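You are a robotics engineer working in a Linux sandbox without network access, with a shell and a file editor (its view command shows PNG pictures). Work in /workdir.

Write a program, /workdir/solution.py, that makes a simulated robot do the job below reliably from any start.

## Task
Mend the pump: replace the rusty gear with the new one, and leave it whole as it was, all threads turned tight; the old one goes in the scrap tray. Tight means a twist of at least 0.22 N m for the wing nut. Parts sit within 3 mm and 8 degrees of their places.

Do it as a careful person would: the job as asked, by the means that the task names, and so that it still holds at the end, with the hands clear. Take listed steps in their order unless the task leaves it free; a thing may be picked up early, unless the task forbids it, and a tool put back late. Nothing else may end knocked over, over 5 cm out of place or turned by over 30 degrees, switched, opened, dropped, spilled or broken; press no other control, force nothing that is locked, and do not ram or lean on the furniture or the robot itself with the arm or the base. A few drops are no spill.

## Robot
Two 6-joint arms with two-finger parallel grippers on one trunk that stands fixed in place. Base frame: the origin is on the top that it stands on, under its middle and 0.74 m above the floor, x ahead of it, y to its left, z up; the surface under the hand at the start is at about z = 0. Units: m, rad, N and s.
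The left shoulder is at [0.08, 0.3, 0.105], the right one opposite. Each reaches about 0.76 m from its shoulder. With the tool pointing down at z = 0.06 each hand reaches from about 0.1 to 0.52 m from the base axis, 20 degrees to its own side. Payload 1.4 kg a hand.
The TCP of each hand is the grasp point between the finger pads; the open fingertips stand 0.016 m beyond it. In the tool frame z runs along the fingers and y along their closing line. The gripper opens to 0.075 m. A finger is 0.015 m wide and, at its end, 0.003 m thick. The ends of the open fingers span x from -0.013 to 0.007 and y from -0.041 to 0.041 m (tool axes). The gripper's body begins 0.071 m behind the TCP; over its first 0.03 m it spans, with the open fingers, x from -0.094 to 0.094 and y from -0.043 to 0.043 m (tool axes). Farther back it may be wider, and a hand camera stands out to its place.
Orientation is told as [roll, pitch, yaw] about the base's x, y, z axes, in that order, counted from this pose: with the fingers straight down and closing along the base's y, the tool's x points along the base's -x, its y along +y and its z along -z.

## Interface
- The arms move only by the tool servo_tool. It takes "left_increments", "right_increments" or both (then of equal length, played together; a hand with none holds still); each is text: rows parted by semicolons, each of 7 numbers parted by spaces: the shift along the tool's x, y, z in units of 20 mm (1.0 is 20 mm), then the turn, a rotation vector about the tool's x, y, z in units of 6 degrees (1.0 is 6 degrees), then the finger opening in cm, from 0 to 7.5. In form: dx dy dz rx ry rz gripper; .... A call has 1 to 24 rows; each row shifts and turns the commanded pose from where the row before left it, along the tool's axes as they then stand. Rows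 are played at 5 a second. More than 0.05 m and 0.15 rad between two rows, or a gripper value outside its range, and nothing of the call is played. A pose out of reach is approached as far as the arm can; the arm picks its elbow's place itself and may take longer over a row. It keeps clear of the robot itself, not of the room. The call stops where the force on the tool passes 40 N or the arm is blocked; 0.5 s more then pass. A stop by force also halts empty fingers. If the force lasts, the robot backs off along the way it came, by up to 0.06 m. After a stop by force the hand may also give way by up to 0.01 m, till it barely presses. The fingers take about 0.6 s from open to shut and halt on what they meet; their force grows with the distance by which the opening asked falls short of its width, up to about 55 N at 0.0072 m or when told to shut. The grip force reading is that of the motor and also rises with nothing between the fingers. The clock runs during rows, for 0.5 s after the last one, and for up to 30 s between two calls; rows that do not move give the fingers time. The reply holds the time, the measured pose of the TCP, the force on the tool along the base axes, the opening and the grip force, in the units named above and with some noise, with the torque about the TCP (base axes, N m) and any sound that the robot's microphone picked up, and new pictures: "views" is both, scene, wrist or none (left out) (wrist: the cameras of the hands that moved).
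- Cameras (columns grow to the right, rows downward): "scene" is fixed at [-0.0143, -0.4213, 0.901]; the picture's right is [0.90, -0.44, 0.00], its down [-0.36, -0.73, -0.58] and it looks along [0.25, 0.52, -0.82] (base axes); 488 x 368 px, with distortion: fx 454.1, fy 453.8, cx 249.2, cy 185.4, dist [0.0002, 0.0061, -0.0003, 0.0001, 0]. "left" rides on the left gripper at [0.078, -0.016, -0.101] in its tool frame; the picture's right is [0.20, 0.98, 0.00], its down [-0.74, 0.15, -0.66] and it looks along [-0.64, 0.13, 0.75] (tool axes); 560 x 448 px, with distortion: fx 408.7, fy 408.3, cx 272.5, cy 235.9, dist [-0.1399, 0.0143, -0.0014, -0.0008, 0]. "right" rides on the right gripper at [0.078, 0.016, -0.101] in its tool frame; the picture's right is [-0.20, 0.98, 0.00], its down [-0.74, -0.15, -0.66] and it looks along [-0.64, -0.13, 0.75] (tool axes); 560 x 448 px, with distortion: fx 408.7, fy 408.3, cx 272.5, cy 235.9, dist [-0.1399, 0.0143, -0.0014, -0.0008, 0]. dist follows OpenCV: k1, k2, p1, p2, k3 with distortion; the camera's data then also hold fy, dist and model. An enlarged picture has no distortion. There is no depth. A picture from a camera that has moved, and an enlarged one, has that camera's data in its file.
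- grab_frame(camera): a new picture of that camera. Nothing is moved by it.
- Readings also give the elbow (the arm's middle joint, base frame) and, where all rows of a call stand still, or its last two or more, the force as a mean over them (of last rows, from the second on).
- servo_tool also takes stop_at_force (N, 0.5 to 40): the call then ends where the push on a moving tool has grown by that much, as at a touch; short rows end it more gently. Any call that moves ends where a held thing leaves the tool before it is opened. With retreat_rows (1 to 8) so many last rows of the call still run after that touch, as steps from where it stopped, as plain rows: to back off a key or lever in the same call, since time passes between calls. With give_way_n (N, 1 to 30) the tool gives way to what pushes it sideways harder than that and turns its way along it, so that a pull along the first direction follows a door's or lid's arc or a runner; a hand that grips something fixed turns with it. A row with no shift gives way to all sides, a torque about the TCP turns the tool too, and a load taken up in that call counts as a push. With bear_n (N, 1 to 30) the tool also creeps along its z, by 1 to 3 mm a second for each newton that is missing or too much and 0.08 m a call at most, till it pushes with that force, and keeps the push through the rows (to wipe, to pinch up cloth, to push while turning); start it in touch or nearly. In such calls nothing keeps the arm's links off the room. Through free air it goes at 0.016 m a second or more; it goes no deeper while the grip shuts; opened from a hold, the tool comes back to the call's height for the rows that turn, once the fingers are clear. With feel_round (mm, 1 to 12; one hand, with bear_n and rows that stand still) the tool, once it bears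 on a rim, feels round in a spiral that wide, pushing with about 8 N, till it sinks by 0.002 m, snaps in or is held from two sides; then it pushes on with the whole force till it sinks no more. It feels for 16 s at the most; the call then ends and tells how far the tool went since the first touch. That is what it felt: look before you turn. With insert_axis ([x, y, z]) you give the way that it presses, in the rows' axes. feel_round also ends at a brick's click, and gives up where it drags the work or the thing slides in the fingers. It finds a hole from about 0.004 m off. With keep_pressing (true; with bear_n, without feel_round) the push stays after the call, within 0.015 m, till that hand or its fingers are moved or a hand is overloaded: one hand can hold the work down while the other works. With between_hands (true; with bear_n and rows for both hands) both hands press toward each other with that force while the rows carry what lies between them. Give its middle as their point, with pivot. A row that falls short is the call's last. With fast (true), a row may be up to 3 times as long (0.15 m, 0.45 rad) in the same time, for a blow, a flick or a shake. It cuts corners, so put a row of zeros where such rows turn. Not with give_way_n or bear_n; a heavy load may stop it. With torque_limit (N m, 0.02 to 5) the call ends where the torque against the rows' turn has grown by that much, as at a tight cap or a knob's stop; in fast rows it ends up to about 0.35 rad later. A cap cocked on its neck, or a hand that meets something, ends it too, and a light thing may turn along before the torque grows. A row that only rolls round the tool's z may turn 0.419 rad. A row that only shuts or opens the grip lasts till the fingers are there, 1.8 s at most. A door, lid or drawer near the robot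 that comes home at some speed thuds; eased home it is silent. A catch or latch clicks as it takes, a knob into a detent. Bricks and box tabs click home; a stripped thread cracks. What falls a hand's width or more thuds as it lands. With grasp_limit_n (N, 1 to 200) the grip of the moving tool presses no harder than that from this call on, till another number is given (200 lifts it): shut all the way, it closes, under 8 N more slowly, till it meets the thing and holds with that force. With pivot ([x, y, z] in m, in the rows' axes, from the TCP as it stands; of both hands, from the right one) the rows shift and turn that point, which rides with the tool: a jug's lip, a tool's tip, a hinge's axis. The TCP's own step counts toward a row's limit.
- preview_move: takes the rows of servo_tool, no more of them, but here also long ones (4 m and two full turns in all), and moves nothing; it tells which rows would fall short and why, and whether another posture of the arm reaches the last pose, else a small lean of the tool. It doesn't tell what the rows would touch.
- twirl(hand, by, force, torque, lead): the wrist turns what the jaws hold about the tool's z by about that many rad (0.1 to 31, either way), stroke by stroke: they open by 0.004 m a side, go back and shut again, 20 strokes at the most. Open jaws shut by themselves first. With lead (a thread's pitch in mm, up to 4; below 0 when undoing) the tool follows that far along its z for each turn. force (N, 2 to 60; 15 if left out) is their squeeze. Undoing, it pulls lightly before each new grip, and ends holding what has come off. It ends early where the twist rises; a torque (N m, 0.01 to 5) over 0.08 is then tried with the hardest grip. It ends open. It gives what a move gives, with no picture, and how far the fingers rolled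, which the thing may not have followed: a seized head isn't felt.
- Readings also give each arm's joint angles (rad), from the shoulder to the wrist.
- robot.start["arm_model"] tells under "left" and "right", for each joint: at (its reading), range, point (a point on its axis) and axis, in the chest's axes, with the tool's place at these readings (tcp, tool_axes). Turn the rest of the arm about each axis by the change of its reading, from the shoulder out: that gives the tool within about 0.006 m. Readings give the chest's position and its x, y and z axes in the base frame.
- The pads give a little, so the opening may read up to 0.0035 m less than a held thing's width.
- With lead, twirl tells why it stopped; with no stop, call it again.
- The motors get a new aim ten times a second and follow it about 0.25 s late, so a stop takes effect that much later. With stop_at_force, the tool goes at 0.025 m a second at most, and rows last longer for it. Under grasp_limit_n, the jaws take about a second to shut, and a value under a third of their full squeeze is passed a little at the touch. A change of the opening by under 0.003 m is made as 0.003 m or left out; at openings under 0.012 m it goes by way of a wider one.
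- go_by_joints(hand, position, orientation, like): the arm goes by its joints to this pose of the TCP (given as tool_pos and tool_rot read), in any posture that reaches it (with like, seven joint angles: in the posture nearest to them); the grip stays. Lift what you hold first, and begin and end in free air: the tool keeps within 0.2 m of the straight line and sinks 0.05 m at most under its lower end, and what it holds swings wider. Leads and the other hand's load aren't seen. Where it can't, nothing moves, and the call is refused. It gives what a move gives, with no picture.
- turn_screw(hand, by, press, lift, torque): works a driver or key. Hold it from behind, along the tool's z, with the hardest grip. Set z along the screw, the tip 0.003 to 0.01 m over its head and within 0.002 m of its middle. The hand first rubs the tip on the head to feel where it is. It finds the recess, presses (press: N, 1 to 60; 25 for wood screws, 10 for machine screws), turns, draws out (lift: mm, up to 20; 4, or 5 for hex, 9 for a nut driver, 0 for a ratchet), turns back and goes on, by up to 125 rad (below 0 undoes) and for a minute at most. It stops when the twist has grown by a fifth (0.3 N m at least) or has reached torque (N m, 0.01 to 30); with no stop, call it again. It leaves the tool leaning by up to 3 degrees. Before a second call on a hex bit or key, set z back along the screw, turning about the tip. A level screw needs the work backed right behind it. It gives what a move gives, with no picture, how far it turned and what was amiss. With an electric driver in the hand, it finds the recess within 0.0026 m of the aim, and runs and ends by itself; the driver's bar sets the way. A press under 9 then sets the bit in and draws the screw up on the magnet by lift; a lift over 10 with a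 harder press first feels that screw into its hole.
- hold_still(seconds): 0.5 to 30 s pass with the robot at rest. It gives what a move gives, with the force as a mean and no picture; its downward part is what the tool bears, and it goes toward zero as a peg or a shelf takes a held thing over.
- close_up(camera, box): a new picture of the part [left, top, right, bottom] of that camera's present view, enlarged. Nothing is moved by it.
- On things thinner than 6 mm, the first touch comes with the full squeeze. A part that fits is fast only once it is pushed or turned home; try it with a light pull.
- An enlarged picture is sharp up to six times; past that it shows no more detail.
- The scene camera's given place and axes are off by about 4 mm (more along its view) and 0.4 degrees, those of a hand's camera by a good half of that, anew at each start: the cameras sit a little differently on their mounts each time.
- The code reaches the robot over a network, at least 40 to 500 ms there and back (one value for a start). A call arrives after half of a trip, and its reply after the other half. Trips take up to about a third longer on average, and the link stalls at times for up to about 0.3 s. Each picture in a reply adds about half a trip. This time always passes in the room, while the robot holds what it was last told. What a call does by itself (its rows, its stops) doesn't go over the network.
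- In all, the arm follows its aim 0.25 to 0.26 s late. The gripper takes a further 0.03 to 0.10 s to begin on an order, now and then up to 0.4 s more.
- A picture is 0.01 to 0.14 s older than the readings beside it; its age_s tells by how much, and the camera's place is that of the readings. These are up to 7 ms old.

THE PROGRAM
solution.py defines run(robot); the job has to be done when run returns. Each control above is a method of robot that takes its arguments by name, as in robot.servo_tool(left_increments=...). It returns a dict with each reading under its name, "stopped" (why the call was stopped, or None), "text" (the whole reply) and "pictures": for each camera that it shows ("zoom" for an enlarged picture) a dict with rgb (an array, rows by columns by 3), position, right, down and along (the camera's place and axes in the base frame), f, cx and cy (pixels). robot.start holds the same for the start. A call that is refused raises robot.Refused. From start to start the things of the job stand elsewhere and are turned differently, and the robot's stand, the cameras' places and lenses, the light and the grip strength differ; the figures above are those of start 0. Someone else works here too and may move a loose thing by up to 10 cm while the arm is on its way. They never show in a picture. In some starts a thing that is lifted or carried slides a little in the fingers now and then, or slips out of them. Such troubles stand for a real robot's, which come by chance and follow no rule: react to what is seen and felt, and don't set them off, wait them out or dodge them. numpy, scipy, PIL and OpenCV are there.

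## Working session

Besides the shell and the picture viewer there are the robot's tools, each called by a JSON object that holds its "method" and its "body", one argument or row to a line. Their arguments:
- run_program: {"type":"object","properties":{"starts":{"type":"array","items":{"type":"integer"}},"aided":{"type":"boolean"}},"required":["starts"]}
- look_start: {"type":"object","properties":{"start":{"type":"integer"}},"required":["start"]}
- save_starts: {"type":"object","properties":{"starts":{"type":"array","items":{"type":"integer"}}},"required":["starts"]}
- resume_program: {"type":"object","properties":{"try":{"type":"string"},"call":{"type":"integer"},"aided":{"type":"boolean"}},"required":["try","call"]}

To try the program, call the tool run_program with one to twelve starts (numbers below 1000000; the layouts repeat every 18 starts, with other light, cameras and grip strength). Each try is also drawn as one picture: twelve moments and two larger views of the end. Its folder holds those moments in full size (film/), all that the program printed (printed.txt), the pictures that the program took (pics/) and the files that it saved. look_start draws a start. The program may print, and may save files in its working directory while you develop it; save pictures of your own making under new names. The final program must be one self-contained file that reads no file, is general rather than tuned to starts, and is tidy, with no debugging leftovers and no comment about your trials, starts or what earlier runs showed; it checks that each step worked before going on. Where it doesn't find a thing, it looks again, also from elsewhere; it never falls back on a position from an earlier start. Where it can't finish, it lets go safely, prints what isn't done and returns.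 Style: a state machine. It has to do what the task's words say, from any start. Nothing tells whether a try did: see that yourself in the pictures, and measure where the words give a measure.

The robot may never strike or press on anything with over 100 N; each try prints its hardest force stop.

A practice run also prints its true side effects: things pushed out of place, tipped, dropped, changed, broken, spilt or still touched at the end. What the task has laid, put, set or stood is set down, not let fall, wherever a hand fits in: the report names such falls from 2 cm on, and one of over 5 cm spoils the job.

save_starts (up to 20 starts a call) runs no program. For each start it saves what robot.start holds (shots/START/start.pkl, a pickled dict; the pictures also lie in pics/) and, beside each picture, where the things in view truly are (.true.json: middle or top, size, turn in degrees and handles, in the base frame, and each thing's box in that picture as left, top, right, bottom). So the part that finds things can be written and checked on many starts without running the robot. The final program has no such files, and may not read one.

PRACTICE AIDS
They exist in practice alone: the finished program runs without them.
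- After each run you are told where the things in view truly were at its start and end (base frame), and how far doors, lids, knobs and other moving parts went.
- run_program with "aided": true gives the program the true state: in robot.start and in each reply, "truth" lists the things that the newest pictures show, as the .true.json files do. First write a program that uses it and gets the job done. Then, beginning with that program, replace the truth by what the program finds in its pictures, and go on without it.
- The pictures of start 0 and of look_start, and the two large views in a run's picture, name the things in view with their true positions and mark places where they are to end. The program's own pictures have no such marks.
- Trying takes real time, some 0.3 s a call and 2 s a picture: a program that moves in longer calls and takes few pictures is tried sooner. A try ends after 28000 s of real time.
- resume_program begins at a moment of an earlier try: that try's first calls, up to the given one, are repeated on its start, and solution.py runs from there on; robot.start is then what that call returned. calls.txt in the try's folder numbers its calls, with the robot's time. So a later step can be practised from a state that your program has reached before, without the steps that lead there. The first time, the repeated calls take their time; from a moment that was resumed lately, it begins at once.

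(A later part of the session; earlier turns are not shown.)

```bash
cd /workdir; ls; ls src dev runs; cat src/a_geom.py
```

```text
__pycache__
dev
pics
runs
shots
solution.py
src
start0
tmp
dev:
base0.py
dv.py
e1.py
e2.py
e3.py
e4.py
e5.py
e6.py
hand0.py
hand1.py
kin0.py
mk.sh
mont.py
sh.sh
vis0.py

runs:
002_start1
003_start13
004_start1
005_start1
005_start19
006_start1
007_start1
008_start1
009_start1

src:
a_geom.py
b_fit.py
c_models.py
d_arm.py
"""Mend the pump: strip it, swap the rusty gear for the new one, build it up and tighten the wing nuts.

The arms' readings are several millimetres and degrees off, so every step is measured in the hand's
camera: solid models of the pump, the parts and the fingers are fitted to the edges in its pictures.
"""
import cv2
import numpy as np
from scipy.spatial.transform import Rotation

MM = 0.001
DEG = np.pi / 180
UP = np.array([0.0, 0.0, 1.0])
FINGERS_DOWN = np.diag([-1.0, 1.0, -1.0])


# ---------------------------------------------------------------- geometry

def unit(v):
    v = np.asarray(v, float)
    return v / (np.linalg.norm(v, axis=-1, keepdims=True) + 1e-12)


def norm(v):
    return float(np.linalg.norm(v))


def wrap(angle, period=2 * np.pi):
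    return (angle + period / 2) % period - period / 2


def turn(vector):
    """Rotation matrix of a rotation vector."""
    return cv2.Rodrigues(np.asarray(vector, float))[0]


def turn_vector(R):
    return Rotation.from_matrix(R).as_rotvec()


def about_z(angle):
    return turn(UP * angle)


def swing(a, b):
    """The smallest rotation that takes direction a to direction b."""
    axis = np.cross(a, b)
    return turn(unit(axis) * np.arctan2(norm(axis), np.dot(a, b)))


def frame(position=(0, 0, 0), R=np.eye(3)):
    T = np.eye(4)
    T[:3, :3], T[:3, 3] = R, position
    return T


def flat(x, y, z=0.0, yaw=0.0):
    return frame((x, y, z), about_z(yaw))


def inv(T):
    return frame(-T[:3, :3].T @ T[:3, 3], T[:3, :3].T)


def apply(T, points):
    return np.asarray(points, float) @ T[:3, :3].T + T[:3, 3]


def shifted(T, shift):
    return frame(T[:3, 3] + shift, T[:3, :3])


def nudged(T, step, pivot):
    """T turned by step[3:] about the pivot and shifted by step[:3], all in the outer frame."""
    R = turn(step[3:])
    return frame(R @ (T[:3, 3] - pivot) + pivot + step[:3], R @ T[:3, :3])


def gap(A, B):
    """Shift and rotation vector that lead from pose A to pose B."""
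    return np.r_[B[:3, 3] - A[:3, 3], turn_vector(B[:3, :3] @ A[:3, :3].T)]


def blend(A, B, share):
    return nudged(A, gap(A, B) * share, A[:3, 3])


def yaw_of(T):
    return float(np.arctan2(T[1, 0], T[0, 0]))


def tilt_of(T):
    return float(np.arccos(np.clip(T[2, 2], -1, 1)))
```

```bash
cd /workdir; cat src/b_fit.py src/c_models.py
```

```text
# ---------------------------------------------------------------- pictures and model fitting

class View:
    """One picture with its camera. pose is the camera's place as believed; hidden marks the robot's pixels."""

    def __init__(self, picture):
        self.rgb = np.ascontiguousarray(picture['rgb'])
        self.height, self.width = self.rgb.shape[:2]
        self.f = np.array([picture['f'], picture.get('fy', picture['f'])], float)
        self.centre = np.array([picture['cx'], picture['cy']], float) - 0.5
        self.dist = np.array(picture.get('dist', np.zeros(5)), float)
        u, _, v = np.linalg.svd(np.array([picture[k] for k in ('right', 'down', 'along')], float).T)
        self.pose = frame(picture['position'], u @ v)
        self.hidden = np.zeros((self.height, self.width), bool)
        self.smoothed = {}

    def pixels(self, points):
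        """Pixels of points that are given in the camera's own frame."""
        depth = np.maximum(points[..., 2], 1e-3)
        x, y = np.clip(points[..., 0] / depth, -1.3, 1.3), np.clip(points[..., 1] / depth, -1.3, 1.3)
        k1, k2, p1, p2, k3 = self.dist
        r = x * x + y * y
        bent = np.stack([x * k + 2 * p1 * x * y + p2 * (r + 2 * x * x),
                         y * k + p1 * (r + 2 * y * y) + 2 * p2 * x * y], -1)
        return bent * self.f + self.centre

    def project(self, points):
        return self.pixels(apply(inv(self.pose), points))

    def on_level(self, pixels, z):
        """Where the rays through these pixels meet the level plane at height z."""
        K = np.array([[self.f[0], 0, self.centre[0]], [0, self.f[1], self.centre[1]], [0, 0, 1]])
        xy = cv2.undistortPoints(np.asarray(pixels, float).reshape(-1, 1, 2), K, self.dist)[:, 0]
        rays = np.c_[xy, np.ones(len(xy))] @ self.pose[:3, :3].T
        return self.pose[:3, 3] + rays * ((z - self.pose[2, 3]) / np.minimum(rays[:, 2], -1e-3))[:, None]

    def shows(self, pixels, margin=2):
        u, v = np.moveaxis(np.round(pixels).astype(int), -1, 0)
        inside = (u >= margin) & (v >= margin) & (u < self.width - margin) & (v < self.height - margin)
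        return inside & ~self.hidden[np.clip(v, 0, self.height - 1), np.clip(u, 0, self.width - 1)]

    def sample(self, pixels, blur):
        if blur not in self.smoothed:
            self.smoothed[blur] = cv2.GaussianBlur(tone(self.rgb), (0, 0), blur)
        rows = np.asarray(pixels, np.float32).reshape(-1, pixels.shape[-2], 2)
        values = cv2.remap(self.smoothed[blur], rows, None, cv2.INTER_LINEAR, borderMode=cv2.BORDER_REPLICATE)
        return values.reshape(pixels.shape[:-1] + (3,))


def tone(rgb):
    """Brightness and two colour differences, on a log scale so that lighting and colour casts only add."""
    mix = np.array([[0.33, 0.9, 0.4], [0.34, -0.9, 0.4], [0.33, 0.0, -0.8]], np.float32)
    return np.log(np.asarray(rgb, np.float32) + 25) @ mix


class Prism:
    """A convex outline drawn out from z0 to z1 (or tapered to an upper one), with its end and side colours."""

    def __init__(self, outline, z0, z1, top, side=None, upper=None, place=np.eye(4), weight=1.0, spacing=1.6 * MM):
        self.low, self.high = (apply(place, np.c_[corners, np.full(len(corners), z)])
                               for corners, z in ((outline, z0), (outline if upper is None else upper, z1)))
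        sides, axis = np.roll(self.low, -1, 0) - self.low, place[:3, 2]
        self.normals = np.vstack([unit(np.cross(sides, self.high - self.low)), axis, -axis])
        self.offsets = (self.normals * np.vstack([self.low, self.high[0], self.low[0]])).sum(1)
        self.middle = (self.low.mean(0) + self.high.mean(0)) / 2
        self.radius = np.linalg.norm(np.vstack([self.low, self.high]) - self.middle, axis=1).max()
        self.tones = tone([top, top if side is None else side])
        self.weight, self.spacing = weight, spacing
        ends = np.r_[0, np.cumsum(np.linalg.norm(sides, axis=1))]
        count = max(int(ends[-1] / spacing), 8)
        steps = np.interp((np.arange(count) + 0.5) * ends[-1] / count, ends, np.arange(len(ends)))
        self.rim_side, share = steps.astype(int), (steps % 1)[:, None]
        self.rims = [ring[self.rim_side] * (1 - share) + np.roll(ring, -1, 0)[self.rim_side] * share
                     for ring in (self.high, self.low)]
        self.rim_ways = unit(sides)[self.rim_side]

    def edges(self, eye):
        """Points and directions of the edges that can show from the eye."""
        facing = self.normals @ eye > self.offsets
        points, ways = [], []
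        for rim, end_faces in zip(self.rims, facing[-2:]):
            keep = facing[self.rim_side] | end_faces
            points.append(rim[keep])
            ways.append(self.rim_ways[keep])
        for i in np.flatnonzero(facing[:-2] != np.roll(facing[:-2], 1)):
            way = self.high[i] - self.low[i]
            count = int(norm(way) / self.spacing)
            points.append(self.low[i] + np.outer((np.arange(count) + 0.5) / max(count, 1), way))
            ways.append(np.tile(unit(way), (count, 1)))
        return np.vstack(points), np.vstack(ways)

    def hit(self, eye, rays):
        """Distance along each unit ray to the prism (inf where it misses) and whether a side is hit."""
        distance, on_side = np.full(len(rays), np.inf), np.zeros(len(rays), int)
        to_middle = self.middle - eye
        near = np.flatnonzero((rays @ to_middle) ** 2 > to_middle @ to_middle - self.radius ** 2)
        if len(near):
            slope = rays[near] @ self.normals.T
            t = (self.offsets - self.normals @ eye) / np.where(np.abs(slope) < 1e-12, 1e-12, slope)
            entries = np.where(slope < 0, t, -np.inf)
            enter, leave = entries.max(1), np.where(slope >= 0, t, np.inf).min(1)
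            distance[near] = np.where((enter < leave) & (enter > 0), enter, np.inf)
            on_side[near] = entries.argmax(1) < len(self.normals) - 2
        return distance, on_side


def cast(view, bodies, rays):
    """For rays in the camera's frame: the distance, tone, and the number of the face that each one meets."""
    distance, face = np.full(len(rays), np.inf), np.full(len(rays), -2)
    tones = np.tile(tone(TABLE), (len(rays), 1))
    number = 0
    for model, pose in bodies:
        camera = inv(pose) @ view.pose
        local = rays @ camera[:3, :3].T
        for prism in model:
            t, on_side = prism.hit(camera[:3, 3], local)
            nearer = t < distance
            distance[nearer], face[nearer] = t[nearer], 2 * number + on_side[nearer]
            tones[nearer] = prism.tones[on_side[nearer]]
            number += 1
    return distance, tones, face


class Outline:
    """The visible edges of a model in a view, each with the change of tone that is expected across it."""

    def __init__(self, view, model, pose, others=(), most=700, clip=True):
        self.view = view
        to_camera = inv(view.pose) @ pose
        eye = inv(to_camera)[:3, 3]
        found = [prism.edges(eye) for prism in model]
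        owner = np.concatenate([np.full(len(p), i) for i, (p, _) in enumerate(found)])
        points, ways = (np.vstack(x) for x in zip(*found))
        weight = np.array([prism.weight for prism in model])[owner]
        seen = apply(to_camera, points)
        keep = np.flatnonzero((weight > 0) & (seen[:, 2] > 0.02) & (view.shows(view.pixels(seen)) | (not clip)))
        if len(keep) > 2 * most:
            keep = keep[np.linspace(0, len(keep) - 1, 2 * most).astype(int)]
        owner, points, ways, weight, seen = owner[keep], points[keep], ways[keep], weight[keep], seen[keep]
        rays = unit(seen)
        across = unit(np.cross(rays, ways @ to_camera[:3, :3].T)) * 1.2 / view.f[0]
        sides = unit(np.vstack([rays - across, rays + across]))
        distance, tones, face = (np.stack(np.split(x, 2)) for x in cast(view, [(model, pose), *others], sides))
        depth = np.linalg.norm(seen, axis=1)
        slack = 1.5 * MM + 4 * depth / view.f[0]
        keep = ((face[0] != face[1]) & (distance.min(0) > depth - slack)
                & ((face // 2 == owner) & (distance < depth + 3 * slack)).any(0))
        change = tones[1] - tones[0]
        strength = np.linalg.norm(change, axis=1)
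        keep = np.flatnonzero(keep & (strength > 0.1))
        if len(keep) > most:
            keep = keep[np.linspace(0, len(keep) - 1, most).astype(int)]
        self.points, self.change, self.owner = points[keep], unit(change[keep]), owner[keep]
        self.weight = weight[keep] * np.clip(strength[keep] / 0.5, 0.4, 1)
        self.normals = unit(view.pixels(rays[keep] + across[keep]) - view.pixels(rays[keep]))

    def __len__(self):
        return len(self.points)

    def at(self, pose):
        return self.view.project(apply(pose, self.points))

    def response(self, pixels, blur):
        """How well the picture shows the expected edge at pixels (edges x tries x 2): -1 to 1."""
        step = self.normals[:, None] * max(blur, 1.0) * 1.2
        seen = self.view.sample(pixels + step, blur) - self.view.sample(pixels - step, blur)
        like = (seen * self.change[:, None]).sum(-1)
        return like / (np.linalg.norm(seen, axis=-1) + 0.2) * self.view.shows(pixels), like

    def scores(self, poses, blur):
        """Mean edge response for each of these poses, all near the one that the outline was made for."""
        if not len(self):
            return np.zeros(len(poses))
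        moves = inv(self.view.pose) @ np.asarray(poses)
        seen = np.einsum('kij,nj->nki', moves[:, :3, :3], self.points) + moves[:, :3, 3]
        return self.weight @ self.response(self.view.pixels(seen), blur)[0] / self.weight.sum()

    def matches(self, pose, reach):
        """For each edge the offset along its normal to the best edge in the picture, and a weight."""
        offsets = np.linspace(-reach, reach, 2 * min(int(2 * reach), 14) + 1)
        pixels = self.at(pose)[:, None] + offsets[None, :, None] * self.normals[:, None]
        quality, like = self.response(pixels, 0.8 if reach < 8 else 1.6)
        merit = np.maximum(quality, 0) * np.sqrt(np.maximum(like, 0))
        best = (merit * np.exp(-0.5 * (offsets / reach) ** 2)).argmax(1)
        rows, inner = np.arange(len(best)), np.clip(best, 1, len(offsets) - 2)
        a, b, c = like[rows, inner - 1], like[rows, inner], like[rows, inner + 1]
        fine = np.clip((a - c) / np.minimum(2 * (a - 2 * b + c), -1e-6), -1, 1)
        weight = np.clip(quality[rows, best] * 2 - 0.2, 0, 1) * (best == inner) * self.weight
        return offsets[inner] + fine * (offsets[1] - offsets[0]), weight


class Fit:
    """A fitted pose; score is the mean edge response, spread the standard error of its six numbers."""

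    def __init__(self, pose, score, edges, information):
        self.pose, self.score, self.edges, self.information = pose, score, edges, information
        self.spread = np.sqrt(np.diag(np.linalg.inv(information)))


def refine(view, model, pose, doubt, pivot=(0, 0, 0), others=(), reaches=(10, 6, 4, 2.5), prior=None):
    """Pull a model onto the picture's edges. doubt: the prior's standard errors of shift and turn (base axes)."""
    prior = pose if prior is None else prior
    stiffness = np.diag(1 / np.asarray(doubt, float) ** 2)
    information, outline = stiffness, None
    for reach in reaches:
        outline = Outline(view, model, pose, others)
        if len(outline) < 8:
            return Fit(pose, 0.0, len(outline), stiffness)
        offsets, trust = outline.matches(pose, reach)
        targets = outline.at(pose) + offsets[:, None] * outline.normals
        for _ in range(4):
            centre, here = apply(pose, pivot), outline.at(pose)
            miss = ((targets - here) * outline.normals).sum(1)
            slopes = np.stack([((outline.at(nudged(pose, step, centre)) - here) * outline.normals).sum(1)
                               for step in np.eye(6) * 1e-5], 1) / 1e-5
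            weight = trust / (1 + (miss / (0.3 * reach)) ** 2) ** 2 / max(0.35 * reach, 2.0) ** 2
            information = slopes.T @ (slopes * weight[:, None]) + stiffness
            back = np.r_[apply(prior, pivot) - centre, gap(pose, prior)[3:]]
            pose = nudged(pose, np.linalg.solve(information, slopes.T @ (weight * miss) + stiffness @ back), centre)
    return Fit(pose, float(outline.scores([pose], 0.8)[0]), len(outline), information)


def slide(view, model, pose, span, others=(), pivot=(0, 0, 0), axes=None):
    """The best place for a model within span of its pose, sought across the line of sight or along two axes."""
    centre = apply(pose, pivot)
    sight = centre - view.pose[:3, 3]
    if axes is None:
        first = unit(np.cross(view.pose[:3, 1], sight))
        axes = np.array([first, unit(np.cross(sight, first))])
    pixel = norm(sight) / view.f[0]
    step = max(span / 14, 1.5 * pixel)
    ticks = np.arange(-int(span / step), int(span / step) + 1) * step
    shifts = np.stack(np.meshgrid(ticks, ticks), -1).reshape(-1, 2) @ axes
    poses = np.tile(pose, (len(shifts), 1, 1))
    poses[:, :3, 3] += shifts
    blur = float(np.clip(np.round(0.7 * step / pixel), 1, 5))
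    scores = Outline(view, model, pose, others, most=260, clip=False).scores(poses, blur)
    best = int(np.argmax(scores))
    return poses[best], float(scores[best])


# ---------------------------------------------------------------- the things, in millimetres

TABLE, RED, BRASS, DULL_BRASS = (105, 145, 122), (150, 45, 25), (185, 145, 45), (125, 95, 30)
ALLOY, DULL_ALLOY, BLACK, IRON = (180, 180, 188), (105, 115, 112), (25, 25, 32), (62, 62, 66)
STEEL, YELLOW = (195, 197, 203), (205, 170, 30)


def disc(x, y, radius, sides=24):
    angles = np.arange(sides) * 2 * np.pi / sides
    return (np.c_[np.cos(angles), np.sin(angles)] * radius * 1.004 + (x, y)) * MM


def slab(length, width, radius):
    angles = np.linspace(0, np.pi / 2, 6)
    return np.vstack([np.c_[np.cos(angles + k * np.pi / 2), np.sin(angles + k * np.pi / 2)] * radius
                      + np.multiply(signs, (length / 2 - radius, width / 2 - radius))
                      for k, signs in enumerate([(1, 1), (-1, 1), (-1, -1), (1, -1)])]) * MM


def solid(outline, z0, z1, *colours, **options):
    return Prism(outline, z0 * MM, z1 * MM, *colours, **options)


def box(x0, x1, y0, y1):
    (x0, x1), (y0, y1) = sorted((x0, x1)), sorted((y0, y1))
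    return np.array([(x1, y1), (x0, y1), (x0, y0), (x1, y0)]) * MM


# A finger's cross-sections from its tip back: tool z, x from and to, inner and outer face.
FINGER = [(14.6, -5.1, 6.3, 0.1, 2.8), (-9.5, -25.8, 6.3, 0.4, 7.1), (-56.7, -59, 6.8, 3.7, 25.4), (-72, -60, 10, 3.7, 25.4)]


def finger_model(opening):
    model = []
    for side in (-1, 1):
        rings = [(z, box(x0, x1, side * (opening / MM / 2 + y0), side * (opening / MM / 2 + y1)))
                 for z, x0, x1, y0, y1 in FINGER]
        for (z1, upper), (z0, lower), weight, spacing in zip(rings, rings[1:], (1, 1, 0), (0.5, 1.5, 9)):
            model.append(solid(lower, z0, z1, (40, 42, 42), upper=upper, weight=weight, spacing=spacing * MM))
    return model


def hide(view, model, pose, margin):
    """Mark the pixels that a model covers, and a margin round them, as hidden."""
    mask = np.zeros(view.hidden.shape, np.uint8)
    for prism in model:
        corners = apply(inv(view.pose) @ pose, np.vstack([prism.low, prism.high]))
        if corners[:, 2].min() > 0.01:
            cv2.fillConvexPoly(mask, cv2.convexHull(np.round(view.pixels(corners)).astype(np.int32)), 1)
    view.hidden |= cv2.dilate(mask, cv2.getStructuringElement(cv2.MORPH_ELLIPSE, (2 * margin + 1,) * 2)) > 0


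STUDS, DRIVE, IDLER = (-62, 62), -15, 15
CASE = slab(150, 55.8, 10.5)


def body_model():
    """The pump's fixed body on its foot; x runs along it, from the drive gear to the idler."""
    model = [solid(slab(198.7, 88.3, 3), 0, 9.2, IRON, BLACK), solid(CASE, 9.2, 55, RED, weight=0.7)]
    for side in (-1, 1):
        port = frame((0, 0, 25.5 * MM), turn((-side * np.pi / 2, 0, 0)))
        model += [solid(disc(0, 0, 9.9, 6), 28, 35, BRASS, place=port, weight=0.4),
                  solid(disc(0, 0, 7.9, 12), 35, 45.4, YELLOW, place=port)]
        model += [solid(disc(88.1 * side, y, 4.8, 12), 9.2, 15, STEEL) for y in (-32, 32)]
    return model
```

```bash
cd /workdir; cat src/d_arm.py dev/hand0.py dev/hand1.py dev/dv.py dev/mk.sh dev/sh.sh dev/mont.py
```

```text
# ---------------------------------------------------------------- the arms

class Chain:
    """Kinematics of one arm (a swivel, three parallel hinges, a side hinge and a roll) from its description."""

    def __init__(self, start, hand):
        model, chest = start['arm_model'][hand], np.array(start['chest position'])
        self.joints = [i for i, axis in enumerate(model['axis']) if norm(axis) > 0.5]
        self.rest, self.limits = np.array(model['at'])[self.joints], np.array(model['range'])[self.joints]
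        self.points, self.axes = np.array(model['point'])[self.joints] + chest, unit(model['axis'])[self.joints]
        u, _, v = np.linalg.svd(np.array(model['tool_axes']).T)
        self.tool = frame(model['tcp'] + chest, u @ v)
        self.base = self.points[0] * (1, 1, 0)
        self.wrist = self.points[5] + self.axes[5] * ((self.points[4] - self.points[5]) @ self.axes[5])
        side = self.axes[4] * np.sign(self.axes[4, 0])
        self.wrist_axes = np.array([side, self.axes[1], np.cross(side, self.axes[1])]).T

    def forward(self, q):
        """The tool's pose, its Jacobian and the joints' places."""
        R, t, axes, points = np.eye(3), np.zeros(3), [], []
        for axis, point, angle in zip(self.axes, self.points, q - self.rest):
            axes.append(R @ axis)
            points.append(R @ point + t)
            step = turn(axis * angle)
            t, R = t + R @ (point - step @ point), R @ step
        pose, axes, points = frame(t, R) @ self.tool, np.array(axes), np.array(points)
        return pose, np.vstack([np.cross(axes, pose[:3, 3] - points).T, axes.T]), points

    def bearing(self, point):
        return float(np.arctan2(point[1] - self.base[1], point[0] - self.base[0]))

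    def in_plane(self, point):
        return complex(norm((point - self.base)[:2]), point[2])

    def solve(self, pose):
        """Joint angles for a pose, elbow up and whatever the limits; None if it is too far away."""
        move = pose @ inv(self.tool)
        wrist = apply(move, self.wrist)
        swivel = self.bearing(wrist) - self.bearing(self.wrist)
        R = self.wrist_axes.T @ about_z(-swivel) @ move[:3, :3] @ self.wrist_axes
        pitch, side, roll = np.arctan2(R[0, 2], R[2, 2]), np.arcsin(np.clip(-R[1, 2], -1, 1)), np.arctan2(R[1, 0], R[1, 1])
        shoulder, elbow, hinge = (self.in_plane(point) for point in self.points[1:4])
        upper, fore = elbow - shoulder, hinge - elbow
        span = self.in_plane(wrist) - (self.in_plane(self.wrist) - hinge) * np.exp(-1j * pitch) - shoulder
        cosine = (abs(upper) ** 2 + abs(span) ** 2 - abs(fore) ** 2) / (2 * abs(upper) * abs(span))
        if abs(cosine) > 0.995:
            return None
        lifted = abs(upper) * np.exp(1j * (np.angle(span) + np.arccos(cosine)))
        first, second = np.angle(upper / lifted), np.angle(fore / (span - lifted))
        signs = np.sign([self.axes[0, 2], 1, 1, 1, self.axes[4, 0], self.axes[5, 2]])
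        return self.rest + signs * (swivel, first, second - first, pitch - second, side, roll)

    def slack(self, q):
        """How far the tightest joint is from its end, in rad; below 0 if out of reach."""
        return -1.0 if q is None else float(np.minimum(q - self.limits[:, 0], self.limits[:, 1] - q).min())

    def room(self, pose):
        return self.slack(self.solve(pose))


def tool_pose(position, yaw, lean=0.0):
    """Fingers down and turned by yaw; lean tips them away from the hand's camera."""
    return frame(position, about_z(yaw) @ turn((0, -lean, 0)) @ FINGERS_DOWN)


def measure_mount(picture, tool, opening):
    """Where a hand's camera truly sits in the tool frame, from the fingers' outline in its picture."""
    view, fingers = View(picture), finger_model(opening)
    view.pose = inv(tool) @ view.pose
    view.hidden[int(0.83 * view.height):] = True
    start, _ = slide(view, fingers, np.eye(4), 9 * MM)
    fit = refine(view, fingers, start, [3 * MM] * 3 + [0.2 * DEG] * 3, reaches=(14, 8, 4, 2.5, 2.5), prior=np.eye(4))
    return inv(fit.pose) @ view.pose, fit.score


def hand_view(picture, tool, mount, opening):
    view = View(picture)
    view.pose = tool @ mount
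    view.hidden[int(0.83 * view.height):] = True
    hide(view, finger_model(opening), tool, 4)
    return view
import pickle, time
np.set_printoptions(precision=4, suppress=True, linewidth=170)
LOG=[]
def save(): pickle.dump(LOG,open('log.pkl','wb'))
def truth(r,name): return [t for t in r.get('truth',[]) if t['name']==name]
class H:
    def __init__(s,robot,h):
        s.r=robot; s.h=h; s.chain=Chain(robot.start if 'arm_model' in robot.start else pickle.loads(bytes.fromhex(AM)),h); s.upd(robot.start); s.g=min(7.5,s.w*100)
    def upd(s,r):
        s.last=r; h=s.h
        s.read=frame(r[h+'_tool_pos'],Rotation.from_euler('xyz',r[h+'_tool_rot']).as_matrix()@FINGERS_DOWN); s.w=r[h+'_width']; s.q=np.array(r[h+'_joint angles']); s.f=np.array(r[h+'_force']); s.tq=np.array(r[h+'_ft_torque'])
    def rows(s,poses,g=None,still=0,check=True):
        if g is not None: s.g=g
        out=[]; a=s.read
        for b in poses:
            if check and s.chain.room(b)<0: print('UNREACHABLE',b[:3,3],s.chain.room(b))
            d=inv(a)@b; out.append(np.r_[d[:3,3]/.02,turn_vector(d[:3,:3])/(6*DEG),s.g]); a=b
        return out+[np.r_[np.zeros(6),s.g]]*still
    def play(s,rows,tag='',**kw):
        for i in range(0,len(rows),24):
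            k=dict(kw)
            if i+24<len(rows): k.pop('views',None)
            r=s.r.servo_tool(**{s.h+'_increments':';'.join(' '.join('%.4f'%v for v in row) for row in rows[i:i+24])},**k)
            s.upd(r)
            if r['stopped']: break
        s.show(tag); return r
    def go(s,T,g=None,step=.03,ang=.13,still=0,tag='',**kw):
        d=gap(s.read,T); n=max(1,int(np.ceil(max(norm(d[:3])/step,norm(d[3:])/ang))))
        r=s.play(s.rows([blend(s.read,T,(i+1)/n) for i in range(n)],g,still),tag,**kw)
        return r
    def rel(s,d,**kw): return s.go(shifted(s.read,np.array(d)*MM),**kw)
    def grip(s,g,tag='grip',n=1,**kw): return s.play(s.rows([],g,n),tag,**kw)
    def show(s,tag=''):
        r=s.last; LOG.append((tag,s.h,r))
        extra=[l for l in r['text'].split('\n') if not l.startswith(('t:','left_','right_','chest','left joints','right joints'))]
        print('%-6s t=%.1f'%(tag,r['t']),np.round(s.read[:3,3]*1e3,1),np.round(np.array(r[s.h+'_tool_rot'])/DEG,1),'F',s.f,'T',s.tq,'w',s.w,r[s.h+'_gripper_force'],r['stopped'] or '',*extra)
AM='800495ed060000000000007d94288c0961726d5f6d6f64656c947d94288c046c656674947d94288c026174945d9428473f734acaff6d3309473fdbbf1e8e608073470000000000000000473ff441c8216c6152473ff7013a92a30553473ff91018e757928e473f8072085b18548b658c0572616e6765945d94285d942847c004aa2b1704ff4347400827c5ac471b48655d942847bff8930164840e1747400079d5e4a38327655d9428470000000000000000470000000000000000655d9428473fa1dfb9389b52004740086f4491298890655d942847bff8930164840e17473ff8930164840e17655d9428473fa1dfb9389b5200474008da8049667b5f655d942847c00079d5e4a3832747400079d5e4a3832765658c05706f696e74945d94285d9428473faeb851eb851eb8473fd333333333333347bfa4f0d844d013a9655d9428473fb47ae147ae147b473fd3318fc504816f470000000000000000655d9428473fb47ae147ae147b473fd3318fc504816f470000000000000000655d9428473fc86f694467381d473fd3295e9e1b089a473fceab367a0f9097655d9428473fdc432ca57a786c473fd315b573eab368473fd121ff2e48e8a7655d9428473fdecf41f212d773473fd3126e978d4fdf473fc8ce703afb7e91655d9428473fdc49ba5e353f7d473fd3126e978d4fdf473fc4467381d7dbf565658c0461786973945d94285d942847000000000000000047000000000000000047bff0000000000000655d9428473f73404ea4a8c155473ff0000000000000470000000000000000655d9428470000000000000000470000000000000000470000000000000000655d9428473f73404ea4a8c155473ff0000000000000470000000000000000655d9428473f73404ea4a8c155473ff0000000000000470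000000000000000655d9428473ff000000000000047bf73404ea4a8c155473f713404ea4a8c15655d942847bf713404ea4a8c15473f7205bc01a36e2f473ff000000000000065658c06736c69646573945d942889898989898989658c03746370945d9428473fd982a9930be0df473fd306f694467382473f9bda5119ce075f658c09746f6f6c5f61786573945d94285d942847bff000000000000047bf6b089a0275254647bf70cb295e9e1b09655d942847bf6b089a02752546473ff000000000000047bf7205bc01a36e2f655d9428473f713404ea4a8c1547bf7205bc01a36e2f47bff00000000000006565758c057269676874947d942868055d9428473f706cca2db61bb0473fdbc1e7967caea7470000000000000000473ff45460aa64c2f8473ff6edefc7a39820473ff90d3ae685db77473f8460aa64c2f8386568075d94285d942847c004aa2b1704ff4347400827c5ac471b48655d942847bff8930164840e1747400079d5e4a38327655d9428470000000000000000470000000000000000655d9428473fa1dfb9389b52004740086f4491298890655d942847bff8930164840e17473ff8930164840e17655d9428473fa1dfb9389b5200474008da8049667b5f655d942847c00079d5e4a3832747400079d5e4a38327656568105d94285d9428473faeb851eb851eb847bfd333333333333347bfa4f0d844d013a9655d9428473fb47ae147ae147b47bfd3318fc504816f470000000000000000655d9428473fb47ae147ae147b47bfd3318fc504816f470000000000000000655d9428473fc86f694467381d47bfd3295e9e1b089a473fceab367a0f9097655d9428473fdc44d013a92a3047bfd318fc504816f0473fd10e5604189375655d9428473fded0e56041893747bfd31758e219652c473fc8aa64c2f837b5655d9428473fdc4d013a92a30547bfd31758e219652c473fc41f212d773190656568195d94285d9428470000000000000000470000000000000000473ff0000000000000655d942847bf70624dd2f1a9fc473ff0000000000000470000000000000000655d9428470000000000000000470000000000000000470000000000000000655d942847bf70624dd2f1a9fc473ff0000000000000470000000000000000655d942847bf70624dd2f1a9fc473ff0000000000000470000000000000000655d942847bff000000000000047bf70624dd2f1a9fc47bf7205bc01a36e2f655d9428473f7205bc01a36e2f473f74e3bcd35a858847bff0000000000000656568225d9428898989898989896568245d9428473fd985f06f69446747bfd3089a02752546473f9a9fbe76c8b4396568265d94285d942847bff0000000000000473f782a9930be0ded47bf719ce075f6fd22655d9428473f77c1bda5119ce0473ff0000000000000473f74e3bcd35a8588655d9428473f7205bc01a36e2f473f74e3bcd35a858847bff0000000000000656575758c0e636865737420706f736974696f6e945d942847000000000000000047bf1a36e2eb1c432d473fbae147ae147ae165752e'
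import builtins
_f=open('log.txt','w')
def print(*a): builtins.print(*a,file=_f,flush=True)
def whole():
    M=body_model()+[solid(CASE,55,63,BRASS,DULL_BRASS,weight=.5), solid(CASE,63,85,ALLOY,DULL_ALLOY),solid(disc(15,0,11.5),85,90,ALLOY,DULL_ALLOY,weight=0), solid(disc(-15,0,11.5),85,90,BLACK)]
    for s in (-1,1): M+=[solid(disc(62*s,0,10.6),85,93,BLACK,weight=.5),solid(disc(62*s,0,20),93,114,BRASS,weight=0)][:1]
    return M
class V(H):
    def __init__(s,robot,h,mount=None):
        super().__init__(robot,h); s.C=np.zeros(6)
        s.mount=measure_mount(robot.start['pictures'][h],s.read,s.w)[0] if mount is None else mount
        print('mount',repr(s.mount.round(5).tolist()))
    @property
    def T(s): return nudged(s.read,s.C,s.read[:3,3])
    def to(s,T,**kw): return s.go(nudged(T,-s.C,T[:3,3]),**kw)
    def view(s):
        if s.h not in s.last.get('pictures',{}):
            r=s.r.grab_frame(camera=s.h); s.last=dict(s.last,pictures=r['pictures']); LOG.append(('pic',s.h,s.last))
        return hand_view(s.last['pictures'][s.h],s.T,s.mount,s.w)
    def sight(s,M,P,span=.01,others=()):
        v=s.view(); p,_=slide(v,M,P,span,pivot=(0,0,.07),others=others); f=refine(v,M,p,[.005]*3+[.03]*3,pivot=(0,0,.07),others=others,prior=P)
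        T=P@inv(f.pose)@s.T; s.C=gap(s.read,T); print('  sight %.2f'%f.score,f.edges,'C',np.round(s.C*[1e3,1e3,1e3,57,57,57],1),'T',np.round(T[:3,3]*1e3,1))
    def servo(s,T,M,P,n=4,g=None,**kw):
        for i in range(n):
            s.to(T,views='wrist',g=g,tag='servo'); s.sight(M,P,**kw)
            e=gap(s.T,T)
            if norm(e[:3])<.001 and norm(e[3:])<.02: break
    def call(s,name,**kw):
        r=getattr(s.r,name)(**kw); s.upd(r); s.show(name); return r
def tr(r,*names):
    for t in r.get('truth',[]):
        if t['name'] in names: print('   TRUE',t['name'],t['centre'],t['yaw'],t['tilt'])
M1=np.array([[0.20259, -0.73723, -0.64456, 0.07908], [0.97926, 0.15211, 0.1338, -0.01379], [-0.0006, -0.6583, 0.75275, -0.10179], [0.0, 0.0, 0.0, 1.0]])
def rollrows(a,g,per=.4):
    n=int(np.ceil(abs(a)/per)); return [np.r_[0,0,0,0,0,-a/n/(6*DEG),g]]*n
def still(g,n): return [np.r_[np.zeros(6),g]]*n
def zoom(robot,name,X,half,cam='scene',pic=None):
    v=View(pic or robot.grab_frame(camera=cam)['pictures'][cam]); u=v.project(np.array(X)); 
    r=robot.close_up(camera=cam,box=[int(u[0]-half*1.3),int(u[1]-half),int(u[0]+half*1.3),int(u[1]+half)])
    cv2.imwrite(name+'.png',r['pictures']['zoom']['rgb'][:,:,::-1]); LOG.append(('zoom',cam,r))
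import pickle, sys, json, glob, time
for _f in sorted(glob.glob('/workdir/src/[a-y]_*.py')): exec(compile(open(_f).read(),_f,'exec'))
sys.path.insert(0,'/workdir/dev')
from mont import mont
np.set_printoptions(precision=4, suppress=True, linewidth=170)
def overlay(view,bodies,s=1,box=None,cols=((0,255,0),(255,0,255),(0,255,255),(255,255,0)),clip=True):
    im=cv2.resize(view.rgb[:,:,::-1],None,fx=s,fy=s,interpolation=cv2.INTER_CUBIC)
    for k,(m,p) in enumerate(bodies):
        o=Outline(view,m,p,bodies[:k]+bodies[k+1:],most=3000,clip=clip)
        for u in o.at(p): cv2.circle(im,tuple(np.round(((u+.5)*s-.5)*16).astype(int)),10,cols[k%len(cols)],-1,cv2.LINE_AA,4)
    if box is not None: im=im[max(0,int(box[1]*s)):int(box[3]*s),max(0,int(box[0]*s)):int(box[2]*s)]
    return im
from scipy.spatial import cKDTree
def calibrate(items,d,free,iters=5,reach=(6,4,3,2.5,2.5),dprior=3.0,verbose=True):
    """items: dicts view, build(d)->model, pose, doubt, pivot, group (shared correction in the model's outer frame), others"""
    d=dict(d); n=len(free)
    for it in items: it.setdefault('prior',it['pose'].copy())
    for k in range(iters):
        rc=reach[min(k,len(reach)-1)]
        groups={}
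        for i,it in enumerate(items): groups.setdefault(it.get('group',i),len(groups))
        N=n+6*len(groups); A=np.zeros((N,N)); b=np.zeros(N); tot=[]; done=set()
        for i,it in enumerate(items):
            v,pose=it['view'],it['pose']; ot=it.get('others',())
            o=Outline(v,it['build'](d),pose,ot,most=5000)
            if len(o)<8: continue
            off,w=o.matches(pose,rc); here=o.at(pose); c=apply(pose,it['pivot'])
            J=np.zeros((len(o),N)); g=n+6*groups[it.get('group',i)]
            for j,st in enumerate(np.eye(6)*1e-5): J[:,g+j]=((o.at(nudged(pose,st,c))-here)*o.normals).sum(1)/1e-5
            key=np.c_[here,o.normals[:,0]**2*8,o.normals[:,0]*o.normals[:,1]*16,o.owner*50,o.points*1500]
            for j,f in enumerate(free):
                e=dict(d); e[f]+=.15; o2=Outline(v,it['build'](e),pose,ot,most=5000); h2=o2.at(pose)
                dist,ix=cKDTree(np.c_[h2,o2.normals[:,0]**2*8,o2.normals[:,0]*o2.normals[:,1]*16,o2.owner*50,o2.points*1500]).query(key)
                nn=unit(o.normals+o2.normals[ix]*np.sign((o.normals*o2.normals[ix]).sum(1))[:,None])
                x=((h2[ix]-here)*nn).sum(1)/.15; J[:,j]=np.where((dist<6)&(np.abs(x)<8),x,0)
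            w=w/(1+(off/(.35*rc))**2)**2/4
            A+=J.T@(J*w[:,None]); b+=J.T@(w*off); tot.append((o.scores([pose],.8)[0],np.sqrt((w*off**2).sum()/w.sum())))
            if g not in done:
                done.add(g); S=np.diag(1/np.array(it['doubt'])**2); A[g:g+6,g:g+6]+=S
                b[g:g+6]+=S@np.r_[apply(it['prior'],it['pivot'])-c,gap(pose,it['prior'])[3:]]
        A[:n,:n]+=np.eye(n)/dprior**2; A+=np.eye(N)*1e-9
        x=np.linalg.solve(A,b)
        for j,f in enumerate(free): d[f]+=np.clip(x[j],-3,3)
        for i,it in enumerate(items):
            g=n+6*groups[it.get('group',i)]; it['pose']=nudged(it['pose'],x[g:g+6],apply(it['pose'],it['pivot']))
        if verbose: print(k,np.mean(tot,0))
    sd=np.sqrt(np.diag(np.linalg.inv(A))[:n])
    print({f:'%.2f+-%.2f'%(d[f],s) for f,s in zip(free,sd)})
    return d
def readT(r,h): return frame(r[h+'_tool_pos'],Rotation.from_euler('xyz',r[h+'_tool_rot']).as_matrix()@FINGERS_DOWN)
#!/bin/sh
cd /workdir; cat src/[a-d]_*.py dev/hand0.py "$@" > solution.py; python3 -m py_compile solution.py
#!/bin/bash
D=$(ls -d /workdir/runs/* | tail -1); grep -v -e "^mount" $1 $D/log.txt | sed 's/stopped in row/stop@/; s/(left hand): //; s/; the commanded.*//; s/  */ /g' | cut -c1-200 | awk '/^ TRUE/{printf " |%s",substr($0,6);next}{printf "\n%s",$0}'; echo
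import sys,cv2,numpy as np
def mont(ims,cols=3,out='/workdir/tmp/a.png',scale=1.0,labels=None):
    h=max(i.shape[0] for i in ims); w=max(i.shape[1] for i in ims)
    rows=(len(ims)+cols-1)//cols
    M=np.zeros((rows*h,cols*w,3),np.uint8)
    for k,i in enumerate(ims):
        if i.ndim==2: i=cv2.cvtColor(i.astype(np.uint8),cv2.COLOR_GRAY2BGR)
        i=i.copy()
        if labels: cv2.putText(i,str(labels[k]),(4,16),0,0.55,(0,255,255),1,cv2.LINE_AA)
        M[k//cols*h:k//cols*h+i.shape[0],k%cols*w:k%cols*w+i.shape[1]]=i
    if scale!=1: M=cv2.resize(M,None,fx=scale,fy=scale,interpolation=cv2.INTER_AREA)
    cv2.imwrite(out,M)
if __name__=='__main__':
    fs=sys.argv[3:]
    mont([cv2.imread(f) for f in fs],int(sys.argv[1]),scale=float(sys.argv[2]),labels=[f.split('/')[-1][:-4] for f in fs])
```

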